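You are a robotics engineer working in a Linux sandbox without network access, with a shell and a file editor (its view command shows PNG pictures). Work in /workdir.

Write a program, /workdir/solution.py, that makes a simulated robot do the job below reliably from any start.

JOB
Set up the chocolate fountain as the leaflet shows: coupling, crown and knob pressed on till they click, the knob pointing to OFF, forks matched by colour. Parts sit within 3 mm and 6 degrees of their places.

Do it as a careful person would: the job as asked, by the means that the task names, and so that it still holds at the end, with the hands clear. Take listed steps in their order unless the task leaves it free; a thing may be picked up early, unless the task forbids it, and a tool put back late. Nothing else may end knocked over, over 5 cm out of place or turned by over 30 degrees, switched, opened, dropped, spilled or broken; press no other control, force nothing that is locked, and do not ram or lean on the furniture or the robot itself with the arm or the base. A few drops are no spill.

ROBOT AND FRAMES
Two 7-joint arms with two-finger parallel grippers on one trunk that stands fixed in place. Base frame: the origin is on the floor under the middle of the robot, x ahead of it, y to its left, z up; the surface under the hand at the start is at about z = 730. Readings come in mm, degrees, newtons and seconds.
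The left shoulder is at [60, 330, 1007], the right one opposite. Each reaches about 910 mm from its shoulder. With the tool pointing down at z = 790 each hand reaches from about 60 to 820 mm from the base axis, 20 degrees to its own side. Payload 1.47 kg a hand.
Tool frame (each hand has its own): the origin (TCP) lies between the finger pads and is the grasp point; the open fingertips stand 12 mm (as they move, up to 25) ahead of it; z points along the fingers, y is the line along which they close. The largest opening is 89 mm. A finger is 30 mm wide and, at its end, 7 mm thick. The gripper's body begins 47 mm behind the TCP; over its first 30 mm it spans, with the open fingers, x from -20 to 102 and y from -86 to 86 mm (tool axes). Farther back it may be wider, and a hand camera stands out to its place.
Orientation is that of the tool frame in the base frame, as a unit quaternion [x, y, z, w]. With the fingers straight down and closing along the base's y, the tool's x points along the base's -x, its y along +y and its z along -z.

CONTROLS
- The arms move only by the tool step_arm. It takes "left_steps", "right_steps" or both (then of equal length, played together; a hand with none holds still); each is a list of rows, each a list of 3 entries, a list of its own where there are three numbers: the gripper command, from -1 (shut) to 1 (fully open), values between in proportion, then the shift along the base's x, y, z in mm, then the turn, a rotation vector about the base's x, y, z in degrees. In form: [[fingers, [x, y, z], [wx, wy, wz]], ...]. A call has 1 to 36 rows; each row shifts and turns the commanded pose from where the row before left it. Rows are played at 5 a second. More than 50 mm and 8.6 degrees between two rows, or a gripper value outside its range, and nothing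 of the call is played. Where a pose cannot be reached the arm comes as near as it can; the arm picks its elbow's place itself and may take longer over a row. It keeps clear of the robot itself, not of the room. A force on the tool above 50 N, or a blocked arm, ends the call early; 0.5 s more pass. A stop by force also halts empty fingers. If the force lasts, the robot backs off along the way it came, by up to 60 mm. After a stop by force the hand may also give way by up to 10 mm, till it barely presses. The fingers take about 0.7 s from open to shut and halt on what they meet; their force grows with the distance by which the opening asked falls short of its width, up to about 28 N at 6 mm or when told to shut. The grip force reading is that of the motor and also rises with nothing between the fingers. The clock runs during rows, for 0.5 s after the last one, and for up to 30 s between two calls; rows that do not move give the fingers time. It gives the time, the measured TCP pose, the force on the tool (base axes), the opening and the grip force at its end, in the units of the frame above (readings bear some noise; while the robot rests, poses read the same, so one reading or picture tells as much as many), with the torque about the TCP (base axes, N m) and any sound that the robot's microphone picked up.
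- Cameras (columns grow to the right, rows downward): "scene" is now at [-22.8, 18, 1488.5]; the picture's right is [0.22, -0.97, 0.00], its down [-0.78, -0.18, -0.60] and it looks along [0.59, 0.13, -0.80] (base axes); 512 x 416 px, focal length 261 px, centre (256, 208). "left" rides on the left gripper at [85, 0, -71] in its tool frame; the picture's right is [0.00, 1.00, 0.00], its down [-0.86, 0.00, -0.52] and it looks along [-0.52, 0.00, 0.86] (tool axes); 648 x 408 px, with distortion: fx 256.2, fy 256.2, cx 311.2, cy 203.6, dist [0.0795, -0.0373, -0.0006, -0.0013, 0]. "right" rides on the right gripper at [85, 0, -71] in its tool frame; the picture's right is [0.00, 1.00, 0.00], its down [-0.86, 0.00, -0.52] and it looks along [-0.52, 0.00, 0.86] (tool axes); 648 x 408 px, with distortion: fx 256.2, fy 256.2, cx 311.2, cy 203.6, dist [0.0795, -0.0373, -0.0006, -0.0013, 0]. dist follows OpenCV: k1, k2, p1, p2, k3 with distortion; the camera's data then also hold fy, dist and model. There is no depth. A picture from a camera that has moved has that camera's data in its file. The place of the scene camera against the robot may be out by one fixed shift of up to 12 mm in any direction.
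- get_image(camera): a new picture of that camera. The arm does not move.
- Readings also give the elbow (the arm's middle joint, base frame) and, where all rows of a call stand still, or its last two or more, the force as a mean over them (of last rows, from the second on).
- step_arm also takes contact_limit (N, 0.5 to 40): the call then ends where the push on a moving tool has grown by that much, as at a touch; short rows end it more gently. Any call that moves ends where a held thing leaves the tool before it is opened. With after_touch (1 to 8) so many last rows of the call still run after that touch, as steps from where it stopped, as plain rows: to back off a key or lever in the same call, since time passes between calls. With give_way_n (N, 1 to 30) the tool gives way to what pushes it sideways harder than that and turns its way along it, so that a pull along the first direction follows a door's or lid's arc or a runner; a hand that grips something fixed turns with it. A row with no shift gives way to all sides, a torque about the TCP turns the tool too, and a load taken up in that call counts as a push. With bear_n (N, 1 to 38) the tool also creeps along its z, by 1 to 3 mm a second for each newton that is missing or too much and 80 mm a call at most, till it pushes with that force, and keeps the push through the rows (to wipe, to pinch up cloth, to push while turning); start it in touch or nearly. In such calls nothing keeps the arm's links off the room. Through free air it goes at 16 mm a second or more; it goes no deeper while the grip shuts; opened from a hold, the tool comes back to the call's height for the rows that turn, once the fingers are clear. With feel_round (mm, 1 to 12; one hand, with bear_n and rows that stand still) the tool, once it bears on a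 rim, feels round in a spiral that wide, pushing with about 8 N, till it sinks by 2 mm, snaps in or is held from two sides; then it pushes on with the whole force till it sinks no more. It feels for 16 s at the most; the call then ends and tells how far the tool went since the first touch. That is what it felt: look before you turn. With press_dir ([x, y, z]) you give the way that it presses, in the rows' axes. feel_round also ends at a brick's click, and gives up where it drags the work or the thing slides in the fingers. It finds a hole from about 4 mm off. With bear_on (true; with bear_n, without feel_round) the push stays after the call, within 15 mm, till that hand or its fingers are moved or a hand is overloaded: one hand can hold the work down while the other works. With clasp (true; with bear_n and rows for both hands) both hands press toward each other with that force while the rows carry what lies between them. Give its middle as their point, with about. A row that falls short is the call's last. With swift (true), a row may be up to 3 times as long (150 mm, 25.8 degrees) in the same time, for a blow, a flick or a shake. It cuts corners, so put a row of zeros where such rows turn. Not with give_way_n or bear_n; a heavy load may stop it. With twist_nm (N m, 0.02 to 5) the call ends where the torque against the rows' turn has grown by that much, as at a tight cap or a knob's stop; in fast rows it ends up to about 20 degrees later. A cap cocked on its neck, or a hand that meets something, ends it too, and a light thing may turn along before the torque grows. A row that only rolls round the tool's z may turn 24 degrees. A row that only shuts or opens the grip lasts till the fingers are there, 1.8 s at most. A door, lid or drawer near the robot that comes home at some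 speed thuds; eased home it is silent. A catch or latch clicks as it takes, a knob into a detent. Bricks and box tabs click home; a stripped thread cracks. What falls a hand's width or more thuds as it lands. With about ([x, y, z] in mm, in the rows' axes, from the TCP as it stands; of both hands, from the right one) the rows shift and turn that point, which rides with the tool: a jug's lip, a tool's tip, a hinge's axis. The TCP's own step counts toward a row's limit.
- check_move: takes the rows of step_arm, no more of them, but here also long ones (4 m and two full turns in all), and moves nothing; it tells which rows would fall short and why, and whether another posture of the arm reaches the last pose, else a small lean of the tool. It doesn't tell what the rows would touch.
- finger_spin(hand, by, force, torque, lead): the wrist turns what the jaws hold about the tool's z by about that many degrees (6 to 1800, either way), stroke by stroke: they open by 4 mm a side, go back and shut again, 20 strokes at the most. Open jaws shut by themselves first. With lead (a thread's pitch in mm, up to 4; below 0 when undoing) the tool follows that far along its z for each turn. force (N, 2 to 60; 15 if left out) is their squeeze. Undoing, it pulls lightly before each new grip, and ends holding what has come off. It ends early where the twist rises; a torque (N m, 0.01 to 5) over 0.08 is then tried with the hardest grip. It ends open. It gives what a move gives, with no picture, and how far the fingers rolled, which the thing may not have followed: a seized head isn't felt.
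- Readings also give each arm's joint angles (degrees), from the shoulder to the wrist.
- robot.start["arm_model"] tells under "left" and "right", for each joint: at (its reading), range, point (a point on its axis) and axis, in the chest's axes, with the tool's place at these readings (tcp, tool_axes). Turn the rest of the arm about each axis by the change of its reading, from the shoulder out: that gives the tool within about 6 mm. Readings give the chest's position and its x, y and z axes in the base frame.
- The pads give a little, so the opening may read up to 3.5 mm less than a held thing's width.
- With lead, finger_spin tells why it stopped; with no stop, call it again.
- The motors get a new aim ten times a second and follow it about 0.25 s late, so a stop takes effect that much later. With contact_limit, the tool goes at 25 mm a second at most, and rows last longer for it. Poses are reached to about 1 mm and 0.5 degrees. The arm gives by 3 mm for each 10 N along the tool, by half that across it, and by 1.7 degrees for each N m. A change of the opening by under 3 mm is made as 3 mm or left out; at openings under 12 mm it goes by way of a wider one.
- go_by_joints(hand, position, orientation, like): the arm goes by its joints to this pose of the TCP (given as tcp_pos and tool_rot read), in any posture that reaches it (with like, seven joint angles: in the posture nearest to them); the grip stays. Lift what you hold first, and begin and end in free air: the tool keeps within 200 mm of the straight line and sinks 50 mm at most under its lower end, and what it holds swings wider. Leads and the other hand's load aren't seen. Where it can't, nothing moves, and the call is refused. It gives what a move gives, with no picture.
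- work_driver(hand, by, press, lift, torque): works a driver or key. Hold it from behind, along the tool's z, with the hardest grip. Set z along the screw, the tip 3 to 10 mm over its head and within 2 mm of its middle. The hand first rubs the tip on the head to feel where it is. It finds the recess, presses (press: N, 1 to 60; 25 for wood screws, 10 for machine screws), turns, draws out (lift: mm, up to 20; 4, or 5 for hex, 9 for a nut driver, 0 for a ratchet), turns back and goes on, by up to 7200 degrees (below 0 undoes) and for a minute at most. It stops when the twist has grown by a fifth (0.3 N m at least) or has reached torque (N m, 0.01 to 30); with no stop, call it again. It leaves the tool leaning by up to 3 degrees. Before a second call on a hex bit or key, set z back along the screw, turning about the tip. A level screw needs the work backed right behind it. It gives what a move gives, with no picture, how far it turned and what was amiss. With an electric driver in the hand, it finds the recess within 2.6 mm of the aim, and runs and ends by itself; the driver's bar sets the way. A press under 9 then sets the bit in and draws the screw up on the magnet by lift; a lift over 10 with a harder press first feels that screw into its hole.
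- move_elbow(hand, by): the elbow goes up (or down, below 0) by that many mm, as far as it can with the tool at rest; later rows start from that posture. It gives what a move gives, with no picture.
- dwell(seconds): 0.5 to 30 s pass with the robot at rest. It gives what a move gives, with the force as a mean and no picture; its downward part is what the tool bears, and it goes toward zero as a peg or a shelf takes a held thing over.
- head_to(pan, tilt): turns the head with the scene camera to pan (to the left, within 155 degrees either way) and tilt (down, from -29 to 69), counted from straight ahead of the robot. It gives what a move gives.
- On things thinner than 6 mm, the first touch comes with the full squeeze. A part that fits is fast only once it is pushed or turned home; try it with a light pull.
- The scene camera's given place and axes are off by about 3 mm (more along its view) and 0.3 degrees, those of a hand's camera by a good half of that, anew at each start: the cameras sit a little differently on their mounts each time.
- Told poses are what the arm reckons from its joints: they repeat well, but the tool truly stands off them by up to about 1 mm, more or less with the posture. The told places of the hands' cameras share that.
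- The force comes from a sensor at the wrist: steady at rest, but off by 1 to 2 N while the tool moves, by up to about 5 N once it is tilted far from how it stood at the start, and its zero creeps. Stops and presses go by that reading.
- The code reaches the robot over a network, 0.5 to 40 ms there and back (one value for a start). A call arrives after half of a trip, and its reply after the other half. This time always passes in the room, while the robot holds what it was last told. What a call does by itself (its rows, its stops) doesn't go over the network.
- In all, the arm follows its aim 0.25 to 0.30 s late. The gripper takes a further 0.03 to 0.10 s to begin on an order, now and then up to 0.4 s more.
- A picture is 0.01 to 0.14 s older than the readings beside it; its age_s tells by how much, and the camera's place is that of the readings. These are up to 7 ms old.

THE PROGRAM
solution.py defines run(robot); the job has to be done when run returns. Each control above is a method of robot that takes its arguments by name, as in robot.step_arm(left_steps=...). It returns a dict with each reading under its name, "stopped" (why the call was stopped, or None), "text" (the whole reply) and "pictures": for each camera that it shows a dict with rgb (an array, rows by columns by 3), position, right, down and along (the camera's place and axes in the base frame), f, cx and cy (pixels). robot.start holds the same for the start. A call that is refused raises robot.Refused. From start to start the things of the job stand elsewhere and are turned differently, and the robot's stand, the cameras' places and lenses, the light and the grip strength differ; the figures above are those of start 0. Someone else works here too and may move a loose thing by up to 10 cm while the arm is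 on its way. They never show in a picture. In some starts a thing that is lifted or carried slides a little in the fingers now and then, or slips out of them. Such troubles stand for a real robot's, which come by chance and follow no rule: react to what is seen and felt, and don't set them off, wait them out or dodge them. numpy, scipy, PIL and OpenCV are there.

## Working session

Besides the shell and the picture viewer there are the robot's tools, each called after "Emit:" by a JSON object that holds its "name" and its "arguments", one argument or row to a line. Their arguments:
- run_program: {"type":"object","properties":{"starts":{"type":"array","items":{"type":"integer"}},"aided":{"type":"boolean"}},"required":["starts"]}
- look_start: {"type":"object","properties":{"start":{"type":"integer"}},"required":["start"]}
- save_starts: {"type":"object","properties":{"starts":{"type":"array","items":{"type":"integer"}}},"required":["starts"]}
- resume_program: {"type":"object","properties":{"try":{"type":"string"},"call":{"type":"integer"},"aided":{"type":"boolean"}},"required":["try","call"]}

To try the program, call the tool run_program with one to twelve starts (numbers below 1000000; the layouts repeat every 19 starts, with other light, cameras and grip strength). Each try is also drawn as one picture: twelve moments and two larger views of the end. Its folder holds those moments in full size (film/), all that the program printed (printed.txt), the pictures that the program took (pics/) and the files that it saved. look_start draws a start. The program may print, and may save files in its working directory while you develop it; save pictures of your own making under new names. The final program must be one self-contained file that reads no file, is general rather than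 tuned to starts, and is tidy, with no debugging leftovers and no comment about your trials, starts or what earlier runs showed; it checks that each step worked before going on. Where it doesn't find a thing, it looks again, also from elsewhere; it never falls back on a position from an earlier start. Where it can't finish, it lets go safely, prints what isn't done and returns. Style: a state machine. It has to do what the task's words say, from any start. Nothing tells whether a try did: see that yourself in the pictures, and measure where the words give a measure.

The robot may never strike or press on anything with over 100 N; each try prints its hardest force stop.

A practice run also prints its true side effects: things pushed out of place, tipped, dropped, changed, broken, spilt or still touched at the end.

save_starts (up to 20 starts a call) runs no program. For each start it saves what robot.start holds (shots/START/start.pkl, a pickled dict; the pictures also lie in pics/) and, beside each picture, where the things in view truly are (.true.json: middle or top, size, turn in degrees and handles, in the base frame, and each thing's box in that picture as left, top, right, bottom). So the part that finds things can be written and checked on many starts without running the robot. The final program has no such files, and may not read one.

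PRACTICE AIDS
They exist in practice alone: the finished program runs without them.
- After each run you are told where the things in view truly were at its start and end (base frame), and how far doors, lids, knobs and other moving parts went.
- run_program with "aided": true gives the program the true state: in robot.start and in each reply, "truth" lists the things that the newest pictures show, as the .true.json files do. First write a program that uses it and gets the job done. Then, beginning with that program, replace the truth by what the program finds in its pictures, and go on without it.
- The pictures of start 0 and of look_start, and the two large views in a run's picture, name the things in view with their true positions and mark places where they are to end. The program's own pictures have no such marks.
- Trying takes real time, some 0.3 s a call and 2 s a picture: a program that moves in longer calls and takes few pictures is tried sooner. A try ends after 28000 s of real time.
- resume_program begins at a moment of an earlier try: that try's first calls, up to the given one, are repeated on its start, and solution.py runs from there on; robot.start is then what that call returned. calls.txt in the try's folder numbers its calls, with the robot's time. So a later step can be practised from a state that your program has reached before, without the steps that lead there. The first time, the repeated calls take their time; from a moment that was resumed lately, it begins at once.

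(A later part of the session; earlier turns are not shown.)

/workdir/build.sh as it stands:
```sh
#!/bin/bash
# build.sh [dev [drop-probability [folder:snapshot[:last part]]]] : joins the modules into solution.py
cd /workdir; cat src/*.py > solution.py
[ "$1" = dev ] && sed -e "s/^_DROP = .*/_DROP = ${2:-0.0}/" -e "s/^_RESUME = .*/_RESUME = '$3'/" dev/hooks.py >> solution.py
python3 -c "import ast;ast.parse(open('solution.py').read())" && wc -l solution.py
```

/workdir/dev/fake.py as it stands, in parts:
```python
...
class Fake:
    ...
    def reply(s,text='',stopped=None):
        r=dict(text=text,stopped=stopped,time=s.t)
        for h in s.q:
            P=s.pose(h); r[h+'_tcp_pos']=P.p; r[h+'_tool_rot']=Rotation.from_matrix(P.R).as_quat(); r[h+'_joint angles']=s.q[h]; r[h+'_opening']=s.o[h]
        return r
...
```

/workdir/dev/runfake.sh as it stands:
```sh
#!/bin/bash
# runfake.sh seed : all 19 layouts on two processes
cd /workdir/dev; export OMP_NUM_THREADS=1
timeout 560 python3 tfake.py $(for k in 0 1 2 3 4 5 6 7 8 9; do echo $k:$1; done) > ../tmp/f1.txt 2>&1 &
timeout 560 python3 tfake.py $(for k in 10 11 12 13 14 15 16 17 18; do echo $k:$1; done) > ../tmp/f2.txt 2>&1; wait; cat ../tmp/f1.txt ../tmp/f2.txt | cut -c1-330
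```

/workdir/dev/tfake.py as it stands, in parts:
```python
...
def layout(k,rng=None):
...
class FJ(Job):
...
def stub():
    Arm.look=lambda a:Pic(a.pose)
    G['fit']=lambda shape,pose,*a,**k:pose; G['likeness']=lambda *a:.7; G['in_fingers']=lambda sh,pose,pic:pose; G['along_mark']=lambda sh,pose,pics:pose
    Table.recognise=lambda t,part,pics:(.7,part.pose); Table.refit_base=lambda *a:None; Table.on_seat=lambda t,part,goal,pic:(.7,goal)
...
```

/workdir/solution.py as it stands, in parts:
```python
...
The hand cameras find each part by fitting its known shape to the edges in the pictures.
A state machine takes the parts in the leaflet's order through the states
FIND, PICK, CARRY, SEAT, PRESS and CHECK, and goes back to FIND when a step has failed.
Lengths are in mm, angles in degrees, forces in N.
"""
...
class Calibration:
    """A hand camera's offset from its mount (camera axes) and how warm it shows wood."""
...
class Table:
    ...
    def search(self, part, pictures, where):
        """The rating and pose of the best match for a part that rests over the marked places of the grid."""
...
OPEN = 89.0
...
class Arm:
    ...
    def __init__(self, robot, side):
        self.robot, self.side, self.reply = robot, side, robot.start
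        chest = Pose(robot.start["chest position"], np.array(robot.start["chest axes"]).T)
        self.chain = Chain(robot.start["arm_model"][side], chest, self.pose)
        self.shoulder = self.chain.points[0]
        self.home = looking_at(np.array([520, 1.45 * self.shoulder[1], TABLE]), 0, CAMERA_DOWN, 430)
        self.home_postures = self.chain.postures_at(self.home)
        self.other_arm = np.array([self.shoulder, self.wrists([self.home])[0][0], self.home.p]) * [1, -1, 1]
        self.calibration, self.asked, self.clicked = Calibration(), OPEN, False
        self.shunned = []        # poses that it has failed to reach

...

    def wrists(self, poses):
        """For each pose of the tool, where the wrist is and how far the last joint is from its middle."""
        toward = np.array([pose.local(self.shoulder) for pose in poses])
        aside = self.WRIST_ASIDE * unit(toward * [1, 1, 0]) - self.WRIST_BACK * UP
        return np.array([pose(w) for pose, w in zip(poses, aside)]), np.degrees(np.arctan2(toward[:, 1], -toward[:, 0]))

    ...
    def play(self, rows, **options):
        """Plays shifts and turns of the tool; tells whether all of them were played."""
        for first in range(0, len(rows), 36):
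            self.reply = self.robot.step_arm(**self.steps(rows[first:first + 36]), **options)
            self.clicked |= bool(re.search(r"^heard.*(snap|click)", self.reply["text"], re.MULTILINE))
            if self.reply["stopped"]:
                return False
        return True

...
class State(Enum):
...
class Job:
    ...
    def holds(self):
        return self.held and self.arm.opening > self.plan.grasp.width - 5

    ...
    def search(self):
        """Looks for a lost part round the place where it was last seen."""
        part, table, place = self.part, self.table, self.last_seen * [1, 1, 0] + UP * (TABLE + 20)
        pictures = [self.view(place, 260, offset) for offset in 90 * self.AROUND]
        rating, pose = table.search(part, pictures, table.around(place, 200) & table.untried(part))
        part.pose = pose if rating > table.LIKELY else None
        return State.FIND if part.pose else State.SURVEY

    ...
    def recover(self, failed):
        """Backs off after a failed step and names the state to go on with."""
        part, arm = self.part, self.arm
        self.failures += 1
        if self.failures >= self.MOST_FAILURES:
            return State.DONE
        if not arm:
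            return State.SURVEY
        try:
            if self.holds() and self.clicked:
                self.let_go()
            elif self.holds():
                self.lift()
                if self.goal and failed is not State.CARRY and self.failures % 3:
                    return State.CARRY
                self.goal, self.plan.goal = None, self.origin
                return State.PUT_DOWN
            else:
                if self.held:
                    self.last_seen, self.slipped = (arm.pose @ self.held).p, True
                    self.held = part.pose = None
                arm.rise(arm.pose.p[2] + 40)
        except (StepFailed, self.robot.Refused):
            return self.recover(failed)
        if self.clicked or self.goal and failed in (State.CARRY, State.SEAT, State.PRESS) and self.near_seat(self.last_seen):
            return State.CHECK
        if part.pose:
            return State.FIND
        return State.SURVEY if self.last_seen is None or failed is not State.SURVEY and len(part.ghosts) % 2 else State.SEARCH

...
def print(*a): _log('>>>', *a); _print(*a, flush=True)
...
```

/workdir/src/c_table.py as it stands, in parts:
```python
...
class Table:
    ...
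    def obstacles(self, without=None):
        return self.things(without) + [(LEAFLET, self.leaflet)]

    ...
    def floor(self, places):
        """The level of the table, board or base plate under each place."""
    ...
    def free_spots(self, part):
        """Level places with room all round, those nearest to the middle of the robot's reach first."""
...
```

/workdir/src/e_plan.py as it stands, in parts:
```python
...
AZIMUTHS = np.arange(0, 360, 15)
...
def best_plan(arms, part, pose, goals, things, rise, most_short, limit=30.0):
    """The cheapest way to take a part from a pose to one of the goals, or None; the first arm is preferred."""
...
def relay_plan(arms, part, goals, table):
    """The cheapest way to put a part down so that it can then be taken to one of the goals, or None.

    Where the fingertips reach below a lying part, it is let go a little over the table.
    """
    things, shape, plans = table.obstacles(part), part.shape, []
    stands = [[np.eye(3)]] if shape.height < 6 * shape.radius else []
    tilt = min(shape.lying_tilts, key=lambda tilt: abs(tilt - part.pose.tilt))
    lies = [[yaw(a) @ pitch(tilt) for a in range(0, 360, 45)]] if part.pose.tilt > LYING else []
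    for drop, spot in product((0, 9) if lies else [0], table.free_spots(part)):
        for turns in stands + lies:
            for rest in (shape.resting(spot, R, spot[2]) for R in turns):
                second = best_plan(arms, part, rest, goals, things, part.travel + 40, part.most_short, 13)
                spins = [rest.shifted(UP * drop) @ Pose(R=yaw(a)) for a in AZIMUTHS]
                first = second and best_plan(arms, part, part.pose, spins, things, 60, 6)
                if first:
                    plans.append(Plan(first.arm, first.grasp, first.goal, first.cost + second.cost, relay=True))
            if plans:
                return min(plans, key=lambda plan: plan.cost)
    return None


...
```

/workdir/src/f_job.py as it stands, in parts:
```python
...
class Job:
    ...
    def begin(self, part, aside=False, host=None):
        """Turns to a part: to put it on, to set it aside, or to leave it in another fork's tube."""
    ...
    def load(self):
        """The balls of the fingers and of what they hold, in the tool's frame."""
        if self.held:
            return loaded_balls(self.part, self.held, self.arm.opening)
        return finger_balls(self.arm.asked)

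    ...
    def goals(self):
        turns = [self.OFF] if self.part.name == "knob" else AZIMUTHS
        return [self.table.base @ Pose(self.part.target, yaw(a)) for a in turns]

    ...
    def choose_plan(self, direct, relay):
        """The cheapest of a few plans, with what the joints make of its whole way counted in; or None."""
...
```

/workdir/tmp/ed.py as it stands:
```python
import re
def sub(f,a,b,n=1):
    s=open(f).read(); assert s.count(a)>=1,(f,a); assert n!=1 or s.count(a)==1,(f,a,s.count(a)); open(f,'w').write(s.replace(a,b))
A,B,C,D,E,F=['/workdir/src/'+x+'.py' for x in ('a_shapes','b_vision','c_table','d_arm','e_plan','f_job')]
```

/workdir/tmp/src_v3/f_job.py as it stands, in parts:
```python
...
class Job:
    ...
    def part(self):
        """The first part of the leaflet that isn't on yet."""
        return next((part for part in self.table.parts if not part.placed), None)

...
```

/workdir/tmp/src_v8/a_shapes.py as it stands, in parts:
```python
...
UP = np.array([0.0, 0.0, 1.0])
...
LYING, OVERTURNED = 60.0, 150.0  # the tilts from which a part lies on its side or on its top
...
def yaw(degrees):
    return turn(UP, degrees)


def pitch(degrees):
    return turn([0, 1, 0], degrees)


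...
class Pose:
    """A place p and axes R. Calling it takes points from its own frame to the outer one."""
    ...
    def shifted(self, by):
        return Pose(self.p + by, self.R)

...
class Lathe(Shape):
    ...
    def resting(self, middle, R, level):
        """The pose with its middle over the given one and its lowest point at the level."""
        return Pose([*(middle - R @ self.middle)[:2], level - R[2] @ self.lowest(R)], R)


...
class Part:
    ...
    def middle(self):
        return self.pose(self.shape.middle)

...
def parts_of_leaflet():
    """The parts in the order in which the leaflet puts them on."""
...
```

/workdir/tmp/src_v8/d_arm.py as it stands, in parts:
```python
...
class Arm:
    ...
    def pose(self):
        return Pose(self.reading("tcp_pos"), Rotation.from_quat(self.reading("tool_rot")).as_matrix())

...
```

```bash
cd /workdir/tmp && python3 - <<'EOF'
from ed import *
sub(D,'''self.calibration, self.asked, self.clicked = Calibration(), OPEN, False
''','''self.calibration, self.asked = Calibration(), OPEN
        self.clicked = self.crashed = False
''')
sub(D,'''            self.clicked |= bool(re.search(r"^heard.*(snap|click)", self.reply["text"], re.MULTILINE))
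''','''            self.clicked |= self.heard("snap|click")
            self.crashed |= self.heard("crash")
''')
sub(D,'''    def wrists(self, poses):
''','''    def heard(self, sound):
        return bool(re.search(f"^heard.*({sound})", self.reply["text"], re.MULTILINE))

    def wrists(self, poses):
''')
sub(F,'''        if not arm:
            return State.SURVEY
''','''        if not arm:
            return State.SURVEY
        if arm.crashed and not self.holds():
            print(f"{part.name}: it has fallen and broken")
            return State.DONE
''')
sub(A,'''A state machine takes the parts in the leaflet's order through the states
FIND, PICK, CARRY, SEAT, PRESS and CHECK, and goes back to FIND when a step has failed.
''','''After a SURVEY of the table, a state machine takes the parts in the leaflet's order through
FIND, PICK, CARRY, SEAT and CHECK, with these states where they are needed:
    PUT_DOWN  to take a part anew with a better grasp, or to get it out of the way
    PRESS     to click a part on with the fingertips
    DIAL      to turn the knob to OFF
    SEARCH    to look for a part that has been moved or has slipped
''')
EOF
cd .. && ./build.sh && python3 -m pyflakes solution.py; dev/runfake.sh 0
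```

```text
2163 solution.py
0 0 669s sw20 short0 gap18@large tier real21 cou:r9 OK
1 0 612s sw10 short0 gap13@coupling real22 cou:l10 OK
2 0 618s sw15 short0 gap13@coupling real20 cou:l9 OK
3 0 641s sw16 short0 gap18@large tier real20 cou:l10 OK
4 0 729s sw19 short0 gap11@coupling real36 cou:l25* cou:r12 OK
5 0 637s sw15 short0 gap18@large tier real19 cou:r10 OK
6 0 638s sw17 short0 gap13@coupling real20 cou:l9 OK
7 0 674s sw19 short0 gap18@large tier real22 cou:l15 OK
8 0 652s sw15 short0 gap14@raspberries real27 cou:r10 OK
9 0 637s sw10 short0 gap18@large tier real24 cou:l9 yel:l0PARK OK
10 0 669s sw18 short1 gap12@coupling real22 cou:l13 OK
11 0 646s sw16 short0 gap18@large tier real19 cou:r10 OK
12 0 597s sw7 short0 gap17@tower real20 cou:l12 OK
13 0 634s sw14 short1 gap18@large tier real20 cou:r10 OK
14 0 647s sw13 short3 gap14@tower real29 cou:r9 tow:r13* OK
15 0 658s sw19 short0 gap13@coupling real23 cou:l9 OK
16 0 751s sw24 short0 gap11@coupling real28 cou:l26* cou:r12 OK
17 0 167s sw6 short0 gap30@knob real121 <coupling: no grasp leads to its place> <coupling: no grasp leads to its place> <coupling: no grasp leads to its place> <coupling: no grasp leads to its place> <coupling: no grasp leads to its place> <coupling: no grasp leads to its place> <coupling: no grasp leads to its place> <coupling:
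18 0 669s sw15 short2 gap17@raspberries real33 cou:r14 OK
python3.13: No module named pyflakes
```

```bash
cd /workdir/dev && cat > t1.py <<'EOF'
from tfake import *
stub()
rb=Fake(17); job=FJ(rb); t=job.table=layout(17); p=t.parts[1]
print(p.pose.p,p.pose.axis,p.middle,t.base.p,[b.p for _,b in t.boards])
for q in t.parts: 
    if np.linalg.norm(q.middle-p.middle)<200: print(q.name,q.middle,q.pose.tilt)
T=json.load(open('/workdir/shots/17/pics/000_scene.true.json'))['things']; print([x for x in T if 'coupl' in x['name']])
job.begin(p); t.parts[0].pose=t.base@Pose(t.parts[0].seat); t.parts[0].placed=True
print(t.free_spots(p))
pl=job.choose_plan(True,True); print(pl)
for az in range(0,360,30):
    p.pose=p.shape.resting(p.middle,yaw(az)@pitch(p.pose.tilt),t.floor(p.middle[None])[0]); job.begin(p)
    pl=job.choose_plan(True,True); print(az,pl and (pl.arm.side,pl.cost,pl.relay))
EOF
OMP_NUM_THREADS=1 timeout 550 python3 t1.py; grep -A8 "^FIND coupling" ../runs/015_start17/log.txt | cut -c1-200 | head -20
```

```text
[378.73 -69.9  745.61] [-0.55  0.71 -0.44] [371.   -60.   739.42] [534.5  168.39 730.  ] [array([550., 470., 730.]), array([ 550., -145.,  730.])]
knob [ 428. -125.  749.] 0.00011459665254114654
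coupling [371.   -60.   739.42] 116.23670959455384
middle tier [502. -80. 753.] 0.00011459665254114654
small tier [ 398. -197.  753.] 0.00011459665254114654
[{'name': 'drive coupling', 'centre': [371.0, -60.0, 739.0], 'size': [21.0, 21.0, 28.0], 'yaw': 128.0, 'tilt': 117, 'foot_top_z': [720.0, 759.0], 'box': [296, 251, 304, 259]}]
[[ 486. -174.  740.]
 [ 462. -318.  730.]
 [ 558. -342.  730.]
 [ 774. -150.  730.]]
None
0 None
30 None
60 None
90 None
120 None
150 None
180 None
210 None
240 None
270 None
300 None
330 None
FIND coupling [#60 p18 110s real 582s]
   search coupling 0.52 [371.9 -60.3 740.2] t116.7 err[ 0.9 -0.3  1.2] tt117 2s
   recognise coupling 0.52 [372.  -60.4 740.4] t116.6 err[ 1.  -0.4  1.4] tt117 2s
   [372.  -60.4 740.4] t116.6 err[ 1.  -0.4  1.4] tt117 plan left c21.4 lean45 az22>-0 short0.0 RELAY to [ 472.  -174.   750.5] t90
PICK coupling [#70 p22 124s real 615s]
    check_move every row is in reach
   #77 146s step l {'contact_limit': 6} p[370.1 -61.  764.5] F[-0.6  0.3 -0.3] o32.8 j[38, 25, 19, 123, -46, 38, 114] 
   [372.  -60.5 740.2] t116.4 err[ 1.  -0.5  1.2] tt117 open 20.8 held [-5.9  0.  23.6] [40.5 -0.3 40.5]
PUT_DOWN coupling [#79 p23 149s real 645s]
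--
FIND coupling [#85 p23 159s real 668s]
   search coupling 0.68 [ 485.3 -176.4  751.4] t86.4 err[ 1.3 -0.4  0.4] tt86 1s
   recognise coupling 0.68 [ 485.3 -176.4  751.4] t86.4 err[ 1.3 -0.4  0.4] tt86 1s
   [ 485.3 -176.4  751.4] t86.4 err[ 1.3 -0.4  0.4] tt86 plan left c10.0 lean80 az-2>42 short0.0
PICK coupling [#93 p27 167s real 686s]
    check_move every row is in reach
   #98 175s step l {'contact_limit': 6} p[ 491.7 -176.5  770. ] F[ 0.3 -0.1  0.7] o33.2 j[32, 60, 29, 64, -23, 66, 56] 
   [ 484.5 -176.2  750.6] t85.8 err[ 0.5 -0.2 -0.4] tt86 open 20.4 held [-5.1  0.  19.7] [56.5 -0.4 -9.6]
CARRY coupling [#100 p28 178s real 701s]
```

```bash
cd /workdir && diff -r tmp/src_v7 src | grep -v "^---" | cut -c1-200 | head -120; cd dev && cat > t1.py <<'EOF'
from tfake import *
stub()
rb=Fake(17); job=FJ(rb); t=job.table=layout(17); part=p=t.parts[1]
job.begin(p); t.parts[0].pose=t.base@Pose(t.parts[0].seat); t.parts[0].placed=True
things=t.obstacles(p); shape=p.shape; arms=job.arms; goals=job.goals()
print(shape.lying_tilts)
for spot in t.free_spots(p):
  for tilt in [0]+shape.lying_tilts:
    o=[]
    for a in range(0,360,45) if tilt else [0]:
        rest=shape.resting(spot,yaw(a)@pitch(tilt),spot[2])
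        s=best_plan(arms,part,rest,goals,things,part.travel+40,part.most_short,20)
        f=[best_plan(arms,part,part.pose,[rest.shifted(UP*d)@Pose(R=yaw(a)) for a in AZIMUTHS],things,60,6) for d in (0,9)]
        o.append([x and round(float(x.cost)) for x in [s]+f])
    print(spot,round(tilt),o)
EOF
OMP_NUM_THREADS=1 timeout 550 python3 t1.py
```

```text
diff -r tmp/src_v7/a_shapes.py src/a_shapes.py
4,5c4,9
< A state machine takes the parts in the leaflet's order through the states
< FIND, PICK, CARRY, SEAT, PRESS and CHECK, and goes back to FIND when a step has failed.
> After a SURVEY of the table, a state machine takes the parts in the leaflet's order through
> FIND, PICK, CARRY, SEAT and CHECK, with these states where they are needed:
>     PUT_DOWN  to take a part anew with a better grasp, or to get it out of the way
>     PRESS     to click a part on with the fingertips
>     DIAL      to turn the knob to OFF
>     SEARCH    to look for a part that has been moved or has slipped
13c17
< from itertools import permutations
> from itertools import permutations, product
407c411
<         *[Part(f"{colour} fork", FORK, colour, [(82, 117, 12)], None, 52) for colour in FORK_COLOURS],
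>         *[Part(f"{colour} fork", FORK, colour, [(82, 117, 12), (30, 72, 3)], None, 52) for colour in FORK_COLOURS],
diff -r tmp/src_v7/b_vision.py src/b_vision.py
493c493
<                 rim, along, face = np.split((q[:, :2] / q[:, 2:]).transpose(0, 2, 1), [count, 2 * count], axis=1)
>                 rim, along, face = np.split((q[:, :2] / np.maximum(q[:, 2:], 1)).transpose(0, 2, 1), [count, 2 * count], axis=1)
525a526
>     bridging = shape is FORK and len(levels) > 1
530c531
<         if abs(steady(shape.middle) - middle)[2] < 12 and abs(tilt - guess.tilt) < 25:
>         if abs(steady(shape.middle) - middle)[2] < 12 and abs(tilt - guess.tilt) < 25 and not bridging:
diff -r tmp/src_v7/c_table.py src/c_table.py
2a3,8
> def perched(shape, pose, others):
>     """Whether a tipped shape seems to lie on other things, where a gleam can pass for it."""
>     places = pose(shape.middle) + corners(*[[-0.6, 0, 0.6]] * 2, [0]) * shape.radius
>     return pose.tilt > 10 and any(other.tops(at, places).max() > TABLE + 25 for other, at in others if other is not FORK_BOARD)
> 
> 
44a51,54
>     def inland(self, margin):
>         """For each place of the grid, whether the table goes on this far all round it."""
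>         return box_sum(~self.top, margin) == 0
> 
106c116
<         ground = self.grid[::6, ::6][box_sum(~self.top, 90)[::6, ::6] == 0]
>         ground = self.grid[::6, ::6][self.inland(90)[::6, ::6]]
147a158
>         feet = middle + corners(*[[-1, 0, 1]] * 2, [0]) * part.shape.radius
150,151c161,162
<             middle = guess(UP * np.mean(HANDLE))
<         levels = np.unique(self.floor(middle + corners(*[[-1, 0, 1]] * 2, [0]) * part.shape.radius))
>             feet = guess(np.outer([0, *HANDLE], UP))
>         levels = np.unique(self.floor(feet))
154c165,166
<         return rating * (0.5 + 0.5 * surround_support(part.shape, pose, pictures, others)), pose
>         rating *= 0.5 + 0.5 * surround_support(part.shape, pose, pictures, others)
>         return rating * (ramp(rating, 0.3, 0.5) if perched(part.shape, pose, others) else 1), pose
diff -r tmp/src_v7/d_arm.py src/d_arm.py
184c184,185
<         self.calibration, self.asked, self.clicked = Calibration(), OPEN, False
>         self.calibration, self.asked = Calibration(), OPEN
>         self.clicked = self.crashed = False
201a203,205
>     def heard(self, sound):
>         return bool(re.search(f"^heard.*({sound})", self.reply["text"], re.MULTILINE))
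> 
257c261,262
<             self.clicked |= bool(re.search(r"^heard.*(snap|click)", self.reply["text"], re.MULTILINE))
>             self.clicked |= self.heard("snap|click")
>             self.crashed |= self.heard("crash")
diff -r tmp/src_v7/e_plan.py src/e_plan.py
52c52,54
<     """Tool poses from the side, with the fingertips past the axis but short of the far side."""
>     """Tool poses from the side, with the fingertips past the axis but short of the far side, or well past a wire."""
>     thin = width < 6
>     pasts = (11, 7, 3.5) if thin else np.arange(min(width / 2 - 2.2, 15), 2, -max(width / 8, 2.5))[:3]
57c59
<             for past in np.arange(min(width / 2 - 2.2, 15), 2, -max(width / 8, 2.5))[:3]:
>             for past in pasts:
59c61
<                 yield tool, lean, pad_cover(tool, width, low, high, 1), max(0.0, 2 - bottom)
>                 yield tool, lean, pad_cover(tool, width, low, high, 1) * (past / 22 if thin else 1), max(0.0, 2 - bottom)
137c139,142
<     """The cheapest way to put a part down so that it can then be taken to one of the goals, or None."""
>     """The cheapest way to put a part down so that it can then be taken to one of the goals, or None.
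> 
>     Where the fingertips reach below a lying part, it is let go a little over the table.
>     """
142,143c147
<     drop = UP * max(20 - shape.radius, 0) * (part.pose.tilt > OVERTURNED)
<     for spot in table.free_spots(part):
>     for drop, spot in product((0, 9) if lies else [0], table.free_spots(part)):
147c151
<                 spins = [rest.shifted(drop) @ Pose(R=yaw(a)) for a in AZIMUTHS]
>                 spins = [rest.shifted(UP * drop) @ Pose(R=yaw(a)) for a in AZIMUTHS]
165a170,190
> 
> 
> def low_route(arm, part, held, goal, then, table):
>     """Waypoints that take a held part round the things rather than over them; none if the table has no such way."""
>     start, things, load = arm.pose, table.obstacles(part), loaded_balls(part, held, arm.opening)
>     inland = table.grid[table.inland(part.shape.radius + 15)][::3, :2]
>     gap = np.clip(arm.room([start, goal], things, load).min() - 2, 8, 15)
>     aside = unit(np.cross(UP, goal.p - start.p))
>     offsets = sorted(product(range(-240, 241, 30), repeat=2), key=lambda pair: np.hypot(*pair))
>     for height in max(start.p[2], goal.p[2]) + np.array([0, 12, 24]):
>         first, last = (pose.shifted(UP * (height - pose.p[2])) for pose in (start, goal))
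>         path = arm.level_path(first, last)[1]
>         for early, late in offsets:
>             vias = [path[k].shifted(aside * by) for k, by in ((4, early), (12, (early + late) / 2), (19, late))]
>             if arm.room(vias, things, load).min() < gap:
>                 continue
>             way = [start, first, *vias, last, goal]
>             overhang = max(np.linalg.norm(inland - via(held.p)[:2], axis=1).min() for via in vias)
>             if overhang < 10 and arm.room(steps_along(way), things, load).min() >= gap and arm.effort([*way, *then], things) < 6:
>                 return way
>     return []
diff -r tmp/src_v7/f_job.py src/f_job.py
81a82,84
>         """Goes to a pose; a cup, which breaks if it falls far, is kept low where that can be done."""
>         if self.held and self.part.shape is CUP and np.linalg.norm((goal.p - self.arm.pose.p)[:2]) > 100:
>             self.arm.follow(low_route(self.arm, self.part, self.held, goal, then, self.table), 32)
309c312
<         options = corners(np.array([0, 25, 50, -25]), [0], np.arange(0, 120, 15))
>         options = corners(np.array([0, 25, 50, -25]), [0], [0] if part.shape is CUP else np.arange(0, 120, 15))
[np.float32(90.0), np.float32(116.23671)]
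[ 486. -174.  740.] 0 [[3, None, None]]
[ 486. -174.  740.] 90 [[11, 11, 12], [10, 11, 11], [10, 11, 11], [11, 12, 12], [12, 17, 17], [10, 19, 19], [12, 13, 13], [None, 13, 13]]
[ 486. -174.  740.] 116 [[None, 13, 12], [None, 12, 12], [None, 12, 12], [None, 13, 12], [None, 19, 15], [None, 18, 15], [None, 14, 13], [None, 13, 13]]
[ 462. -318.  730.] 0 [[4, None, None]]
[ 462. -318.  730.] 90 [[11, 12, 12], [None, 13, 13], [10, 12, 11], [12, 14, 14], [15, 21, 19], [13, 14, 14], [10, 12, 12], [10, 12, 12]]
[ 462. -318.  730.] 116 [[None, 13, 12], [None, 13, 12], [None, 13, 11], [None, 15, 15], [None, None, 20], [None, 16, 13], [None, 13, 12], [None, 13, 12]]
[ 558. -342.  730.] 0 [[4, None, None]]
[ 558. -342.  730.] 90 [[10, 11, 11], [10, 11, 11], [None, 13, 13], [12, 14, 14], [18, 19, 19], [12, 14, 14], [10, 12, 12], [10, 12, 12]]
[ 558. -342.  730.] 116 [[None, 13, 12], [None, 12, 12], [None, 13, 13], [None, 16, 14], [None, 20, 19], [None, 14, 13], [None, 13, 12], [None, 13, 12]]
[ 774. -150.  730.] 0 [[4, None, None]]
[ 774. -150.  730.] 90 [[None, 13, 12], [None, 13, 13], [None, 14, 14], [13, 17, 14], [18, 19, 19], [14, 18, 18], [None, 19, 17], [None, 14, 14]]
[ 774. -150.  730.] 116 [[None, 13, 12], [None, 13, 12], [None, 14, 13], [None, 16, 14], [None, None, 21], [None, 18, 17], [None, 18, 18], [None, 15, 13]]
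```

```bash
cd /workdir/tmp && python3 - <<'EOF'
from ed import *
sub(E,'''    tilt = min(shape.lying_tilts, key=lambda tilt: abs(tilt - part.pose.tilt))
    lies = [[yaw(a) @ pitch(tilt) for a in range(0, 360, 45)]] if part.pose.tilt > LYING else []
''','''    tilts = sorted(shape.lying_tilts, key=lambda tilt: abs(tilt - part.pose.tilt)) if part.pose.tilt > LYING else []
    lies = [[yaw(a) @ pitch(tilt) for a in range(0, 360, 45)] for tilt in tilts]
''')
EOF
cd ../dev; cat tflip.py; python3 -c "
from core import *
for p in parts_of_leaflet(): print(p.name,np.round(p.shape.lying_tilts))"; OMP_NUM_THREADS=1 timeout 500 python3 tfake.py 17:0 4:0 16:0 14:0 | cut -c1-300
```

```text
from tfake import *
stub()
def flipped(name,tilt,seed):
    def change(job):
        t=job.table; rng=np.random.default_rng(seed)
        for p in t.parts:
            if p.name==name: job.begin(p); break
            p.pose=t.base@Pose(p.seat); p.placed=True
        spots=t.free_spots(p); s=spots[rng.integers(len(spots))]
        if seed%2: s=np.r_[p.middle[:2],t.floor(p.middle[None])[0]]
        p.pose=p.shape.resting(s,yaw(rng.uniform(0,360))@pitch(tilt if tilt else p.shape.lying_tilts[0]),s[2])
        job.next_part=lambda: State.DONE
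    return change
for name,tilt in eval(sys.argv[1]):
    print(name,tilt)
    for k in (0,3,6,9,12,15): play(k,0,flipped(name,tilt,k))
knob [90.]
coupling [ 90. 116.]
basin [34. 90.]
auger [90.]
tower [90. 96.]
large tier [143.]
middle tier [136.]
small tier [126. 127.]
crown [75. 90.]
raspberries [83.]
marshmallows [83.]
green fork [87. 90.]
blue fork [87. 90.]
yellow fork [87. 90.]
red fork [87. 90.]
17 0 703s sw18 short3 gap11@coupling real29 cou:r21* cou:r16 OK
4 0 729s sw19 short0 gap11@coupling real35 cou:l25* cou:r12 OK
16 0 751s sw24 short0 gap11@coupling real26 cou:l26* cou:r12 OK
14 0 647s sw13 short3 gap14@tower real27 cou:r9 tow:r13* OK
```

```bash
cd /workdir && dev/runfake.sh 1 | grep -v "real.. [a-z:0-9* A-Z]*OK$"; echo; cat tmp/f1.txt tmp/f2.txt | wc -l
```

```text
1 1 638s sw15 short0 gap13@coupling real25 cou:l9 <large tier: the right arm can't take it all the way> OK
18 1 739s sw20 short0 gap13@coupling real32 cou:l10 <marshmallows: the right arm can't get there> OK

19
```

```bash
cd /workdir && dev/runfake.sh 2 | grep -v "real.. [a-z:0-9* A-Z]*OK$"; echo; cat tmp/f1.txt tmp/f2.txt | wc -l
```

```text
19
```

```bash
cd /workdir/dev && export OMP_NUM_THREADS=1; (timeout 550 python3 tflip.py "[('crown',180),('coupling',180),('tower',0)]" > ../tmp/f1.txt &  timeout 550 python3 tflip.py "[('knob',180),('crown',0),('auger',0),('knob',0)]" > ../tmp/f2.txt; wait); cat ../tmp/f1.txt ../tmp/f2.txt | sed 's/<Not done.*//' | cut -c1-200
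```

```text
crown 180
0 0 101s sw5 short0 gap20@crown real13 cro:l13* 
3 0 96s sw6 short0 gap14@crown real11 cro:r12* 
6 0 91s sw5 short0 gap14@crown real13 cro:r12* 
9 0 100s sw6 short0 gap17@crown real12 cro:l11* 
12 0 91s sw5 short0 gap14@crown real13 cro:r11* 
15 0 110s sw8 short0 gap14@crown real12 cro:r15* 
knob 180
0 0 135s sw9 short1 gap16@knob real47 kno:r16* 
3 0 130s sw8 short1 gap7@knob real39 kno:l15* 
6 0 122s sw8 short1 gap22@knob real41 kno:r11* 
9 0 103s sw6 short0 gap26@knob real51 kno:r13* 
12 0 153s sw8 short1 gap6@knob real53 kno:r12* kno:r9* 
15 0 127s sw8 short0 gap1@knob real53 kno:l26* kno:r8 
crown 0
0 0 79s sw7 short0 gap30@crown real1 
3 0 59s sw5 short0 gap30@crown real1 
6 0 71s sw6 short0 gap30@crown real1 
9 0 53s sw4 short0 gap30@crown real1 
12 0 62s sw5 short0 gap30@crown real1 
15 0 72s sw6 short0 gap30@crown real1 
auger 0
0 0 70s sw4 short1 gap21@auger real2 aug:r9 
3 0 61s sw4 short0 gap22@auger real1 
6 0 63s sw4 short0 gap16@auger real2 
9 0 62s sw5 short0 gap13@auger real1 
12 0 69s sw5 short1 gap30@auger real2 
15 0 76s sw6 short0 gap27@auger real2 
knob 0
0 0 71s sw4 short0 gap12@knob real1 
3 0 84s sw7 short0 gap21@knob real1 kno:r9 
6 0 76s sw5 short0 gap12@knob real1 kno:r8 
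9 0 69s sw5 short0 gap12@knob real1 
12 0 79s sw6 short0 gap12@knob real1 kno:r8 
15 0 87s sw7 short0 gap12@knob real1 kno:r9 
```

```bash
cd /workdir/dev && export OMP_NUM_THREADS=1; timeout 300 python3 tflip.py "[('tower',0),('coupling',0)]" | sed 's/<Not done.*//' | cut -c1-200; cd ..; grep -n -A12 "INJECTED DROP of.*fork" runs/021_start212/log.txt | cut -c1-200; ./build.sh dev 0 021_start212:s470_search
```

```text
tower 0
0 0 67s sw3 short0 gap18@tower real2 
3 0 97s sw7 short0 gap27@tower real2 
6 0 78s sw4 short0 gap20@tower real2 
9 0 69s sw4 short0 gap18@tower real2 
12 0 103s sw5 short0 gap21@tower real9 tow:r12* 
15 0 78s sw5 short0 gap30@tower real2 
coupling 0
0 0 67s sw3 short0 gap23@coupling real1 cou:r9 
3 0 71s sw4 short0 gap23@coupling real1 cou:r10 
6 0 87s sw6 short1 gap23@coupling real1 cou:r11 
9 0 78s sw6 short0 gap23@coupling real1 cou:r9 
12 0 66s sw4 short0 gap13@coupling real1 cou:r9 
15 0 75s sw6 short0 gap13@coupling real1 cou:l9 
295:   INJECTED DROP of red fork at [629.3 260.2 817. ]
296->>> red fork: injected drop
297-SEARCH red fork [#470 p115 811s real 1646s]
298-   search red fork 0.53 [619.  217.4 750.4] t70.0 err[ 0.  -1.6  0.4] tt73 3s
299-   [619.  217.4 750.4] t70.0 err[ 0.  -1.6  0.4] tt73
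300-FIND red fork [#478 p119 817s real 1662s]
301-   search red fork 0.57 [620.  217.8 755.4] t88.0 err[ 1.  -1.2  5.4] tt73 3s
302-   recognise red fork 0.57 [620.  217.8 755.4] t88.0 err[ 1.  -1.2  5.4] tt73 4s
303->>> red fork: no grasp leads to its place
304-FIND red fork [#491 p123 853s real 1719s]
305-   search red fork 0.55 [619.9 218.1 755.4] t88.0 err[ 0.9 -0.9  5.4] tt73 3s
306-   recognise red fork 0.55 [619.9 218.1 755.4] t88.0 err[ 0.9 -0.9  5.4] tt73 3s
307->>> red fork: no grasp leads to its place
2316 solution.py
```

Emit:
{"name": "resume_program", "arguments": {
  "try": "021_start212",
  "call": 470,
  "aided": true
}}

```text
start 212: the program ran to its end; ended at 1692 s after 270 calls; force stops 0; side effects: none; picture: runs/022_start212/film.png
truly, at the start (base frame, mm): fountain base middle [576.0, 59.0, 766.0], turned -94.0 degrees; fountain basin middle [563.0, 358.0, 759.0], turned -90.0 degrees; fountain auger middle [550.0, -340.0, 796.0], turned -90.0 degrees; fountain tower middle [369.0, -368.0, 793.0], turned 53.0 degrees; large tier middle [635.0, -190.0, 753.0], turned -90.0 degrees; middle tier middle [502.0, -180.0, 753.0], turned -90.0 degrees; small tier middle [564.0, -430.0, 743.0], turned 130.0 degrees; cup of raspberries middle [456.0, 490.0, 761.0], turned -24.0 degrees; cup of marshmallows middle [367.0, 328.0, 751.0], turned -84.0 degrees; fondue fork middle [680.0, 359.0, 801.0], turned -90.0 degrees; fondue fork middle [681.0, 471.0, 801.0], turned -90.0 degrees; fondue fork middle [680.0, 303.0, 801.0], turned -90.0 degrees; fondue fork middle [680.0, 415.0, 801.0], turned -90.0 degrees; drive coupling middle [347.0, -156.0, 740.0], turned 180.0 degrees; fountain crown middle [582.0, -289.0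, 749.0], turned -101.0 degrees; control knob middle [350.0, -246.0, 739.0], turned 129.0 degrees
truly, at the end (base frame, mm): fountain base middle [576.0, 59.0, 766.0], turned -94.0 degrees; fountain basin middle [599.0, 57.0, 809.0], turned -93.0 degrees; large tier middle [600.0, 58.0, 840.0], turned -78.0 degrees; middle tier middle [599.0, 59.0, 868.0], turned -93.0 degrees; small tier middle [600.0, 58.0, 896.0], turned 127.0 degrees; cup of raspberries middle [544.0, 175.0, 760.0], turned -28.0 degrees; cup of marshmallows middle [530.0, -52.0, 760.0], turned -88.0 degrees; fondue fork middle [625.0, 213.0, 750.0], turned -65.0 degrees; fondue fork middle [657.0, 150.0, 811.0], turned -110.0 degrees; fondue fork middle [644.0, -40.0, 811.0], turned -94.0 degrees; fondue fork middle [600.0, -74.0, 811.0], turned -93.0 degrees; fountain crown middle [599.0, 58.0, 921.0], turned -104.0 degrees; control knob middle [506.0, 64.0, 759.0], turned -93.0 degrees; basin board middle [551.0, 388.0, 755.0], turned -90.0 degrees; tier board middle [550.0, -245.0, 741.0], turned -90.0 degrees
red fork: the grip is not as wide as the part
red fork: the grip is not as wide as the part
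red fork: the grip is not as wide as the part
red fork: the grip is not as wide as the part
red fork: the grip is not as wide as the part
red fork: the grip is not as wide as the part
red fork: the grip is not as wide as the part
red fork: the grip is not as wide as the part
red fork: the grip is not as wide as the part
red fork: the grip is not as wide as the part
red fork: the grip is not as wide as the part
red fork: the grip is not as wide as the part
red fork: the grip is not as wide as the part
Not done: red fork
END robot 1692s real 2694s calls 740 pics 69
```

```bash
cd /workdir && head -30 runs/022_start212/log.txt | cut -c1-220; ls runs/022_start212/p0[01]*; cat dev/view.py | head -30
```

```text
drops {}
SEARCH red fork [#470 p0 0s real 981s]
   search red fork 0.55 [619.1 217.6 750.2] t71.6 err[ 0.1 -1.4  0.2] tt73 3s
   [619.1 217.6 750.2] t71.6 err[ 0.1 -1.4  0.2] tt73
FIND red fork [#478 p4 817s real 994s]
   search red fork 0.57 [619.5 217.6 749.9] t72.2 err[ 0.5 -1.4 -0.1] tt73 2s
   recognise red fork 0.57 [619.5 217.6 749.9] t72.2 err[ 0.5 -1.4 -0.1] tt73 3s
   [619.5 217.6 749.9] t72.2 err[ 0.5 -1.4 -0.1] tt73 plan left c17.3 lean80 az-136>-88 short0.0 RELAY to [ 486.  -161.6  750.5] t87
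PICK red fork [#490 p8 839s real 1075s]
    check_move every row is in reach
   #497 885s step l {'contact_limit': 6} p[636.1 233.1 762.9] F[-0.2 -0.1 -0.3] o15.3 j[-2, 40, 11, 94, -1, 50, -128] 
>>> red fork: the grip is not as wide as the part
FIND red fork [#500 p9 888s real 1124s]
   search red fork 0.57 [619.9 216.9 750.4] t71.7 err[-0.1 -1.1  0.4] tt73 3s
   recognise red fork 0.57 [619.9 216.9 750.4] t71.7 err[-0.1 -1.1  0.4] tt73 3s
   [619.9 216.9 750.4] t71.7 err[-0.1 -1.1  0.4] tt73 plan left c17.3 lean80 az-136>-88 short0.0 RELAY to [ 486.  -161.6  750.5] t87
PICK red fork [#510 p13 906s real 1205s]
    check_move every row is in reach
   #517 952s step l {'contact_limit': 6} p[635.4 232.7 763.5] F[ 0.2  0.  -0.2] o14.4 j[-2, 40, 11, 95, 0, 50, -129] 
>>> red fork: the grip is not as wide as the part
FIND red fork [#520 p14 956s real 1255s]
   search red fork 0.59 [620.2 216.6 749.9] t72.0 err[ 0.2 -1.4 -0.1] tt73 2s
   recognise red fork 0.60 [620.2 216.8 749.9] t72.2 err[ 0.2 -1.2 -0.1] tt73 3s
   [620.2 216.8 749.9] t72.2 err[ 0.2 -1.2 -0.1] tt73 plan left c17.3 lean80 az-136>-88 short0.0 RELAY to [ 486.  -161.6  750.5] t87
PICK red fork [#530 p18 974s real 1334s]
    check_move every row is in reach
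   #537 1020s step l {'contact_limit': 6} p[636.1 231.6 763.2] F[ 0.1 -0.2  0.1] o14.8 j[-2, 40, 11, 95, -1, 50, -128] 
>>> red fork: the grip is not as wide as the part
FIND red fork [#540 p19 1023s real 1384s]
   search red fork 0.58 [621.6 215.7 749.8] t72.4 err[ 0.6 -1.3 -0.2] tt73 2s
runs/022_start212/p001_redfor_search.pkl
runs/022_start212/p002_redfor_search.pkl
runs/022_start212/p003_redfor_search.pkl
runs/022_start212/p004_redfor_search.pkl
runs/022_start212/p005_redfor_find.pkl
runs/022_start212/p006_redfor_find.pkl
runs/022_start212/p007_redfor_find.pkl
runs/022_start212/p008_redfor_find.pkl
runs/022_start212/p009_redfor_pick.pkl
runs/022_start212/p010_redfor_find.pkl
runs/022_start212/p011_redfor_find.pkl
runs/022_start212/p012_redfor_find.pkl
runs/022_start212/p013_redfor_find.pkl
runs/022_start212/p014_redfor_pick.pkl
runs/022_start212/p015_redfor_find.pkl
runs/022_start212/p016_redfor_find.pkl
runs/022_start212/p017_redfor_find.pkl
runs/022_start212/p018_redfor_find.pkl
runs/022_start212/p019_redfor_pick.pkl
from core import *
NAME={'knob':'control knob','coupling':'drive coupling','basin':'fountain basin','auger':'fountain auger','tower':'fountain tower','crown':'fountain crown','raspberries':'cup of raspberries','marshmallows':'cup of marshmallows'}
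def P(x): return x and Pose(*x)
def rundir(r):
    return r if os.path.isdir(r) else sorted(glob.glob(f'/workdir/runs/{int(r.split("_")[0]):03d}_start{r.split("_")[1] if "_" in r else "*"}'))[0]
def get(r,n,cal=None):
    f=glob.glob(f'{rundir(r)}/p{n:03d}_*.pkl')[0]; d=pickle.load(open(f,'rb')); data=dict(d['data']); data['rgb']=cv2.imdecode(data['rgb'],1)
    pic=Picture(data,Pose(*d['tool']),d['opening'],cal or Calibration(*d['cal'])); pic.d=d; pic.name=os.path.basename(f)[:-4]; pic.truth=d['truth']; pic.data=data
    tb=Table(); tb.base=P(d['base']); tb.boards=[(s,P(b)) for s,b in zip((FORK_BOARD,TIER_BOARD),d['boards'])]
    for p,(n_,pose,placed,seat) in zip(tb.parts,d['parts']): p.pose,p.placed,p.seat=P(pose),placed,seat
    pic.table=tb; pic.part=next((p for p in tb.parts if p.name==d['part']),None); pic.held=P(d['held']); pic.goal=P(d['goal'])
    return pic
def true_for(pic,part,near=None):
    T=[t for t in pic.truth or [] if t['name']==NAME.get(part.name,'fondue fork' if 'fork' in part.name else part.name)]
    return min(T,key=lambda t:np.linalg.norm(np.array(t['centre'])-(near if near is not None else 0)),default=None)
if __name__=='__main__':
    # view.py run mode cols n n n ...   mode: f(ull) p(lain full) c(rop with overlay) r(aw crop)
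    r,mode,cols=sys.argv[1],sys.argv[2],int(sys.argv[3]); ims=[]
    for n in sys.argv[4:]:
        rr=r
        if ':' in n: rr,n=n.split(':')
        pic=get(rr,int(n)); part=pic.part; items=[]
        pose=pic.tool@pic.held if pic.held else part and part.pose
        if pose: items.append((part.shape,pose))
        if mode in 'fp':
            if pic.table.base: items.append((BASE,pic.table.base))
            ims.append(overlay(pic,items if mode=='f' else [],(0,0,648,408),1 if cols<3 else .7,label=pic.name))
        else:
            c=pic.project(pose(part.shape.middle)); rad=min(part.shape.reach*256/np.linalg.norm(pic.eye-pose(part.shape.middle))*1.3+14,200)
            ims.append(overlay(pic,items if mode=='c' else [],(c[0]-rad,c[1]-rad,c[0]+rad,c[1]+rad),160/rad,label=pic.name))
```

```bash
cd /workdir && grep -E "#(49[3-9]|51[6-9]) " runs/022_start212/moves.txt | cut -c1-200; cd dev && python3 view.py 022_212 p 2 5 9
```

```text
   #493 880s step l  p[635.2 233.3 810.1] F[-0.2 -0.3  0. ] o88.8 j[-2, 36, 11, 93, 0, 56, -128] 
   #496 882s step l  p[636.1 233.5 805.7] F[ 0.1 -0.4 -0.2] o15.3 j[-2, 36, 12, 94, 0, 55, -129] 
   #497 885s step l {'contact_limit': 6} p[636.1 233.1 762.9] F[-0.2 -0.1 -0.3] o15.3 j[-2, 40, 11, 94, -1, 50, -128] 
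   #498 886s step l  p[636.2 233.1 762.9] F[-0.3 -0.1 -0.1] o6.4 j[-2, 41, 11, 94, -1, 51, -128] 
   #499 887s step l  p[636.2 233.1 762.9] F[ 0.  -0.1 -0.1] o14.8 j[-2, 41, 11, 94, -1, 51, -128] 
   #516 950s step l  p[636.5 232.6 806.3] F[ 0.2 -0.3  0.1] o14.4 j[-2, 36, 11, 94, 0, 55, -129] 
   #517 952s step l {'contact_limit': 6} p[635.4 232.7 763.5] F[ 0.2  0.  -0.2] o14.4 j[-2, 40, 11, 95, 0, 50, -129] 
   #518 954s step l  p[635.3 232.7 763.4] F[ 0.3 -0.2 -0.2] o6.4 j[-2, 40, 11, 95, 0, 50, -129] 
   #519 955s step l  p[635.3 232.7 763.4] F[ 0.2 -0.2 -0.1] o14.8 j[-2, 40, 11, 95, 0, 50, -129] 
```

View /workdir/tmp/a.png

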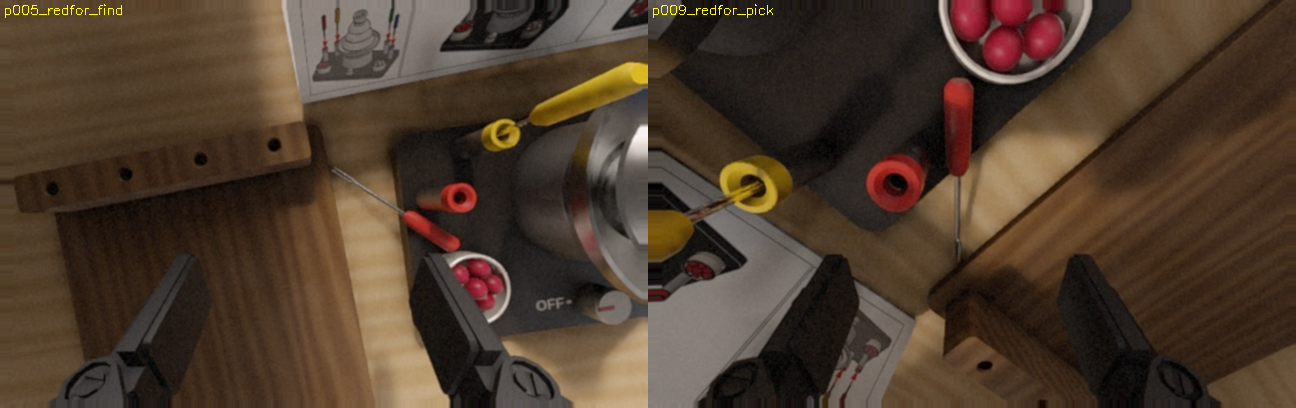

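```bash
cd /workdir/tmp && python3 - <<'EOF'
from ed import *
sub(A,"(30, 72, 3)","(30, 72, 6)")
sub(E,"thin = width < 6","thin = width < 9")
EOF
cd .. && ./build.sh dev 0 021_start212:s470_search
```

```text
2316 solution.py
```

Emit:
{"name": "resume_program", "arguments": {
  "try": "021_start212",
  "call": 470,
  "aided": true
}}

```text
start 212: the program ran to its end; ended at 979 s after 73 calls; force stops 0; side effects: none; picture: runs/023_start212/film.png
truly, at the start (base frame, mm): fountain base middle [576.0, 59.0, 766.0], turned -94.0 degrees; fountain basin middle [563.0, 358.0, 759.0], turned -90.0 degrees; fountain auger middle [550.0, -340.0, 796.0], turned -90.0 degrees; fountain tower middle [369.0, -368.0, 793.0], turned 53.0 degrees; large tier middle [635.0, -190.0, 753.0], turned -90.0 degrees; middle tier middle [502.0, -180.0, 753.0], turned -90.0 degrees; small tier middle [564.0, -430.0, 743.0], turned 130.0 degrees; cup of raspberries middle [456.0, 490.0, 761.0], turned -24.0 degrees; cup of marshmallows middle [367.0, 328.0, 751.0], turned -84.0 degrees; fondue fork middle [680.0, 359.0, 801.0], turned -90.0 degrees; fondue fork middle [681.0, 471.0, 801.0], turned -90.0 degrees; fondue fork middle [680.0, 303.0, 801.0], turned -90.0 degrees; fondue fork middle [680.0, 415.0, 801.0], turned -90.0 degrees; drive coupling middle [347.0, -156.0, 740.0], turned 180.0 degrees; fountain crown middle [582.0, -289.0, 749.0], turned -101.0 degrees; control knob middle [350.0, -246.0, 739.0], turned 129.0 degrees
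truly, at the end (base frame, mm): fountain base middle [576.0, 59.0, 766.0], turned -94.0 degrees; fountain basin middle [599.0, 57.0, 809.0], turned -93.0 degrees; large tier middle [600.0, 58.0, 840.0], turned -78.0 degrees; middle tier middle [599.0, 59.0, 868.0], turned -93.0 degrees; small tier middle [600.0, 58.0, 896.0], turned 127.0 degrees; cup of raspberries middle [544.0, 175.0, 760.0], turned -28.0 degrees; cup of marshmallows middle [530.0, -52.0, 760.0], turned -88.0 degrees; fondue fork middle [620.0, 185.0, 810.0], turned 58.0 degrees; fondue fork middle [657.0, 150.0, 811.0], turned -109.0 degrees; fondue fork middle [644.0, -40.0, 811.0], turned -94.0 degrees; fondue fork middle [600.0, -74.0, 811.0], turned -93.0 degrees; fountain crown middle [599.0, 58.0, 921.0], turned -104.0 degrees; control knob middle [506.0, 64.0, 759.0], turned -93.0 degrees; basin board middle [551.0, 388.0, 755.0], turned -90.0 degrees; tier board middle [550.0, -245.0, 741.0], turned -90.0 degrees
The fountain is set up.
END robot 979s real 311s calls 543 pics 18
```

```bash
cd /workdir && rm -rf tmp/src_v8 && cp -r src tmp/src_v8 && ./build.sh dev 0 && df -h . | tail -1
```

```text
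2316 solution.py
/dev/vda        252G  6.6G   75G   9% /
```

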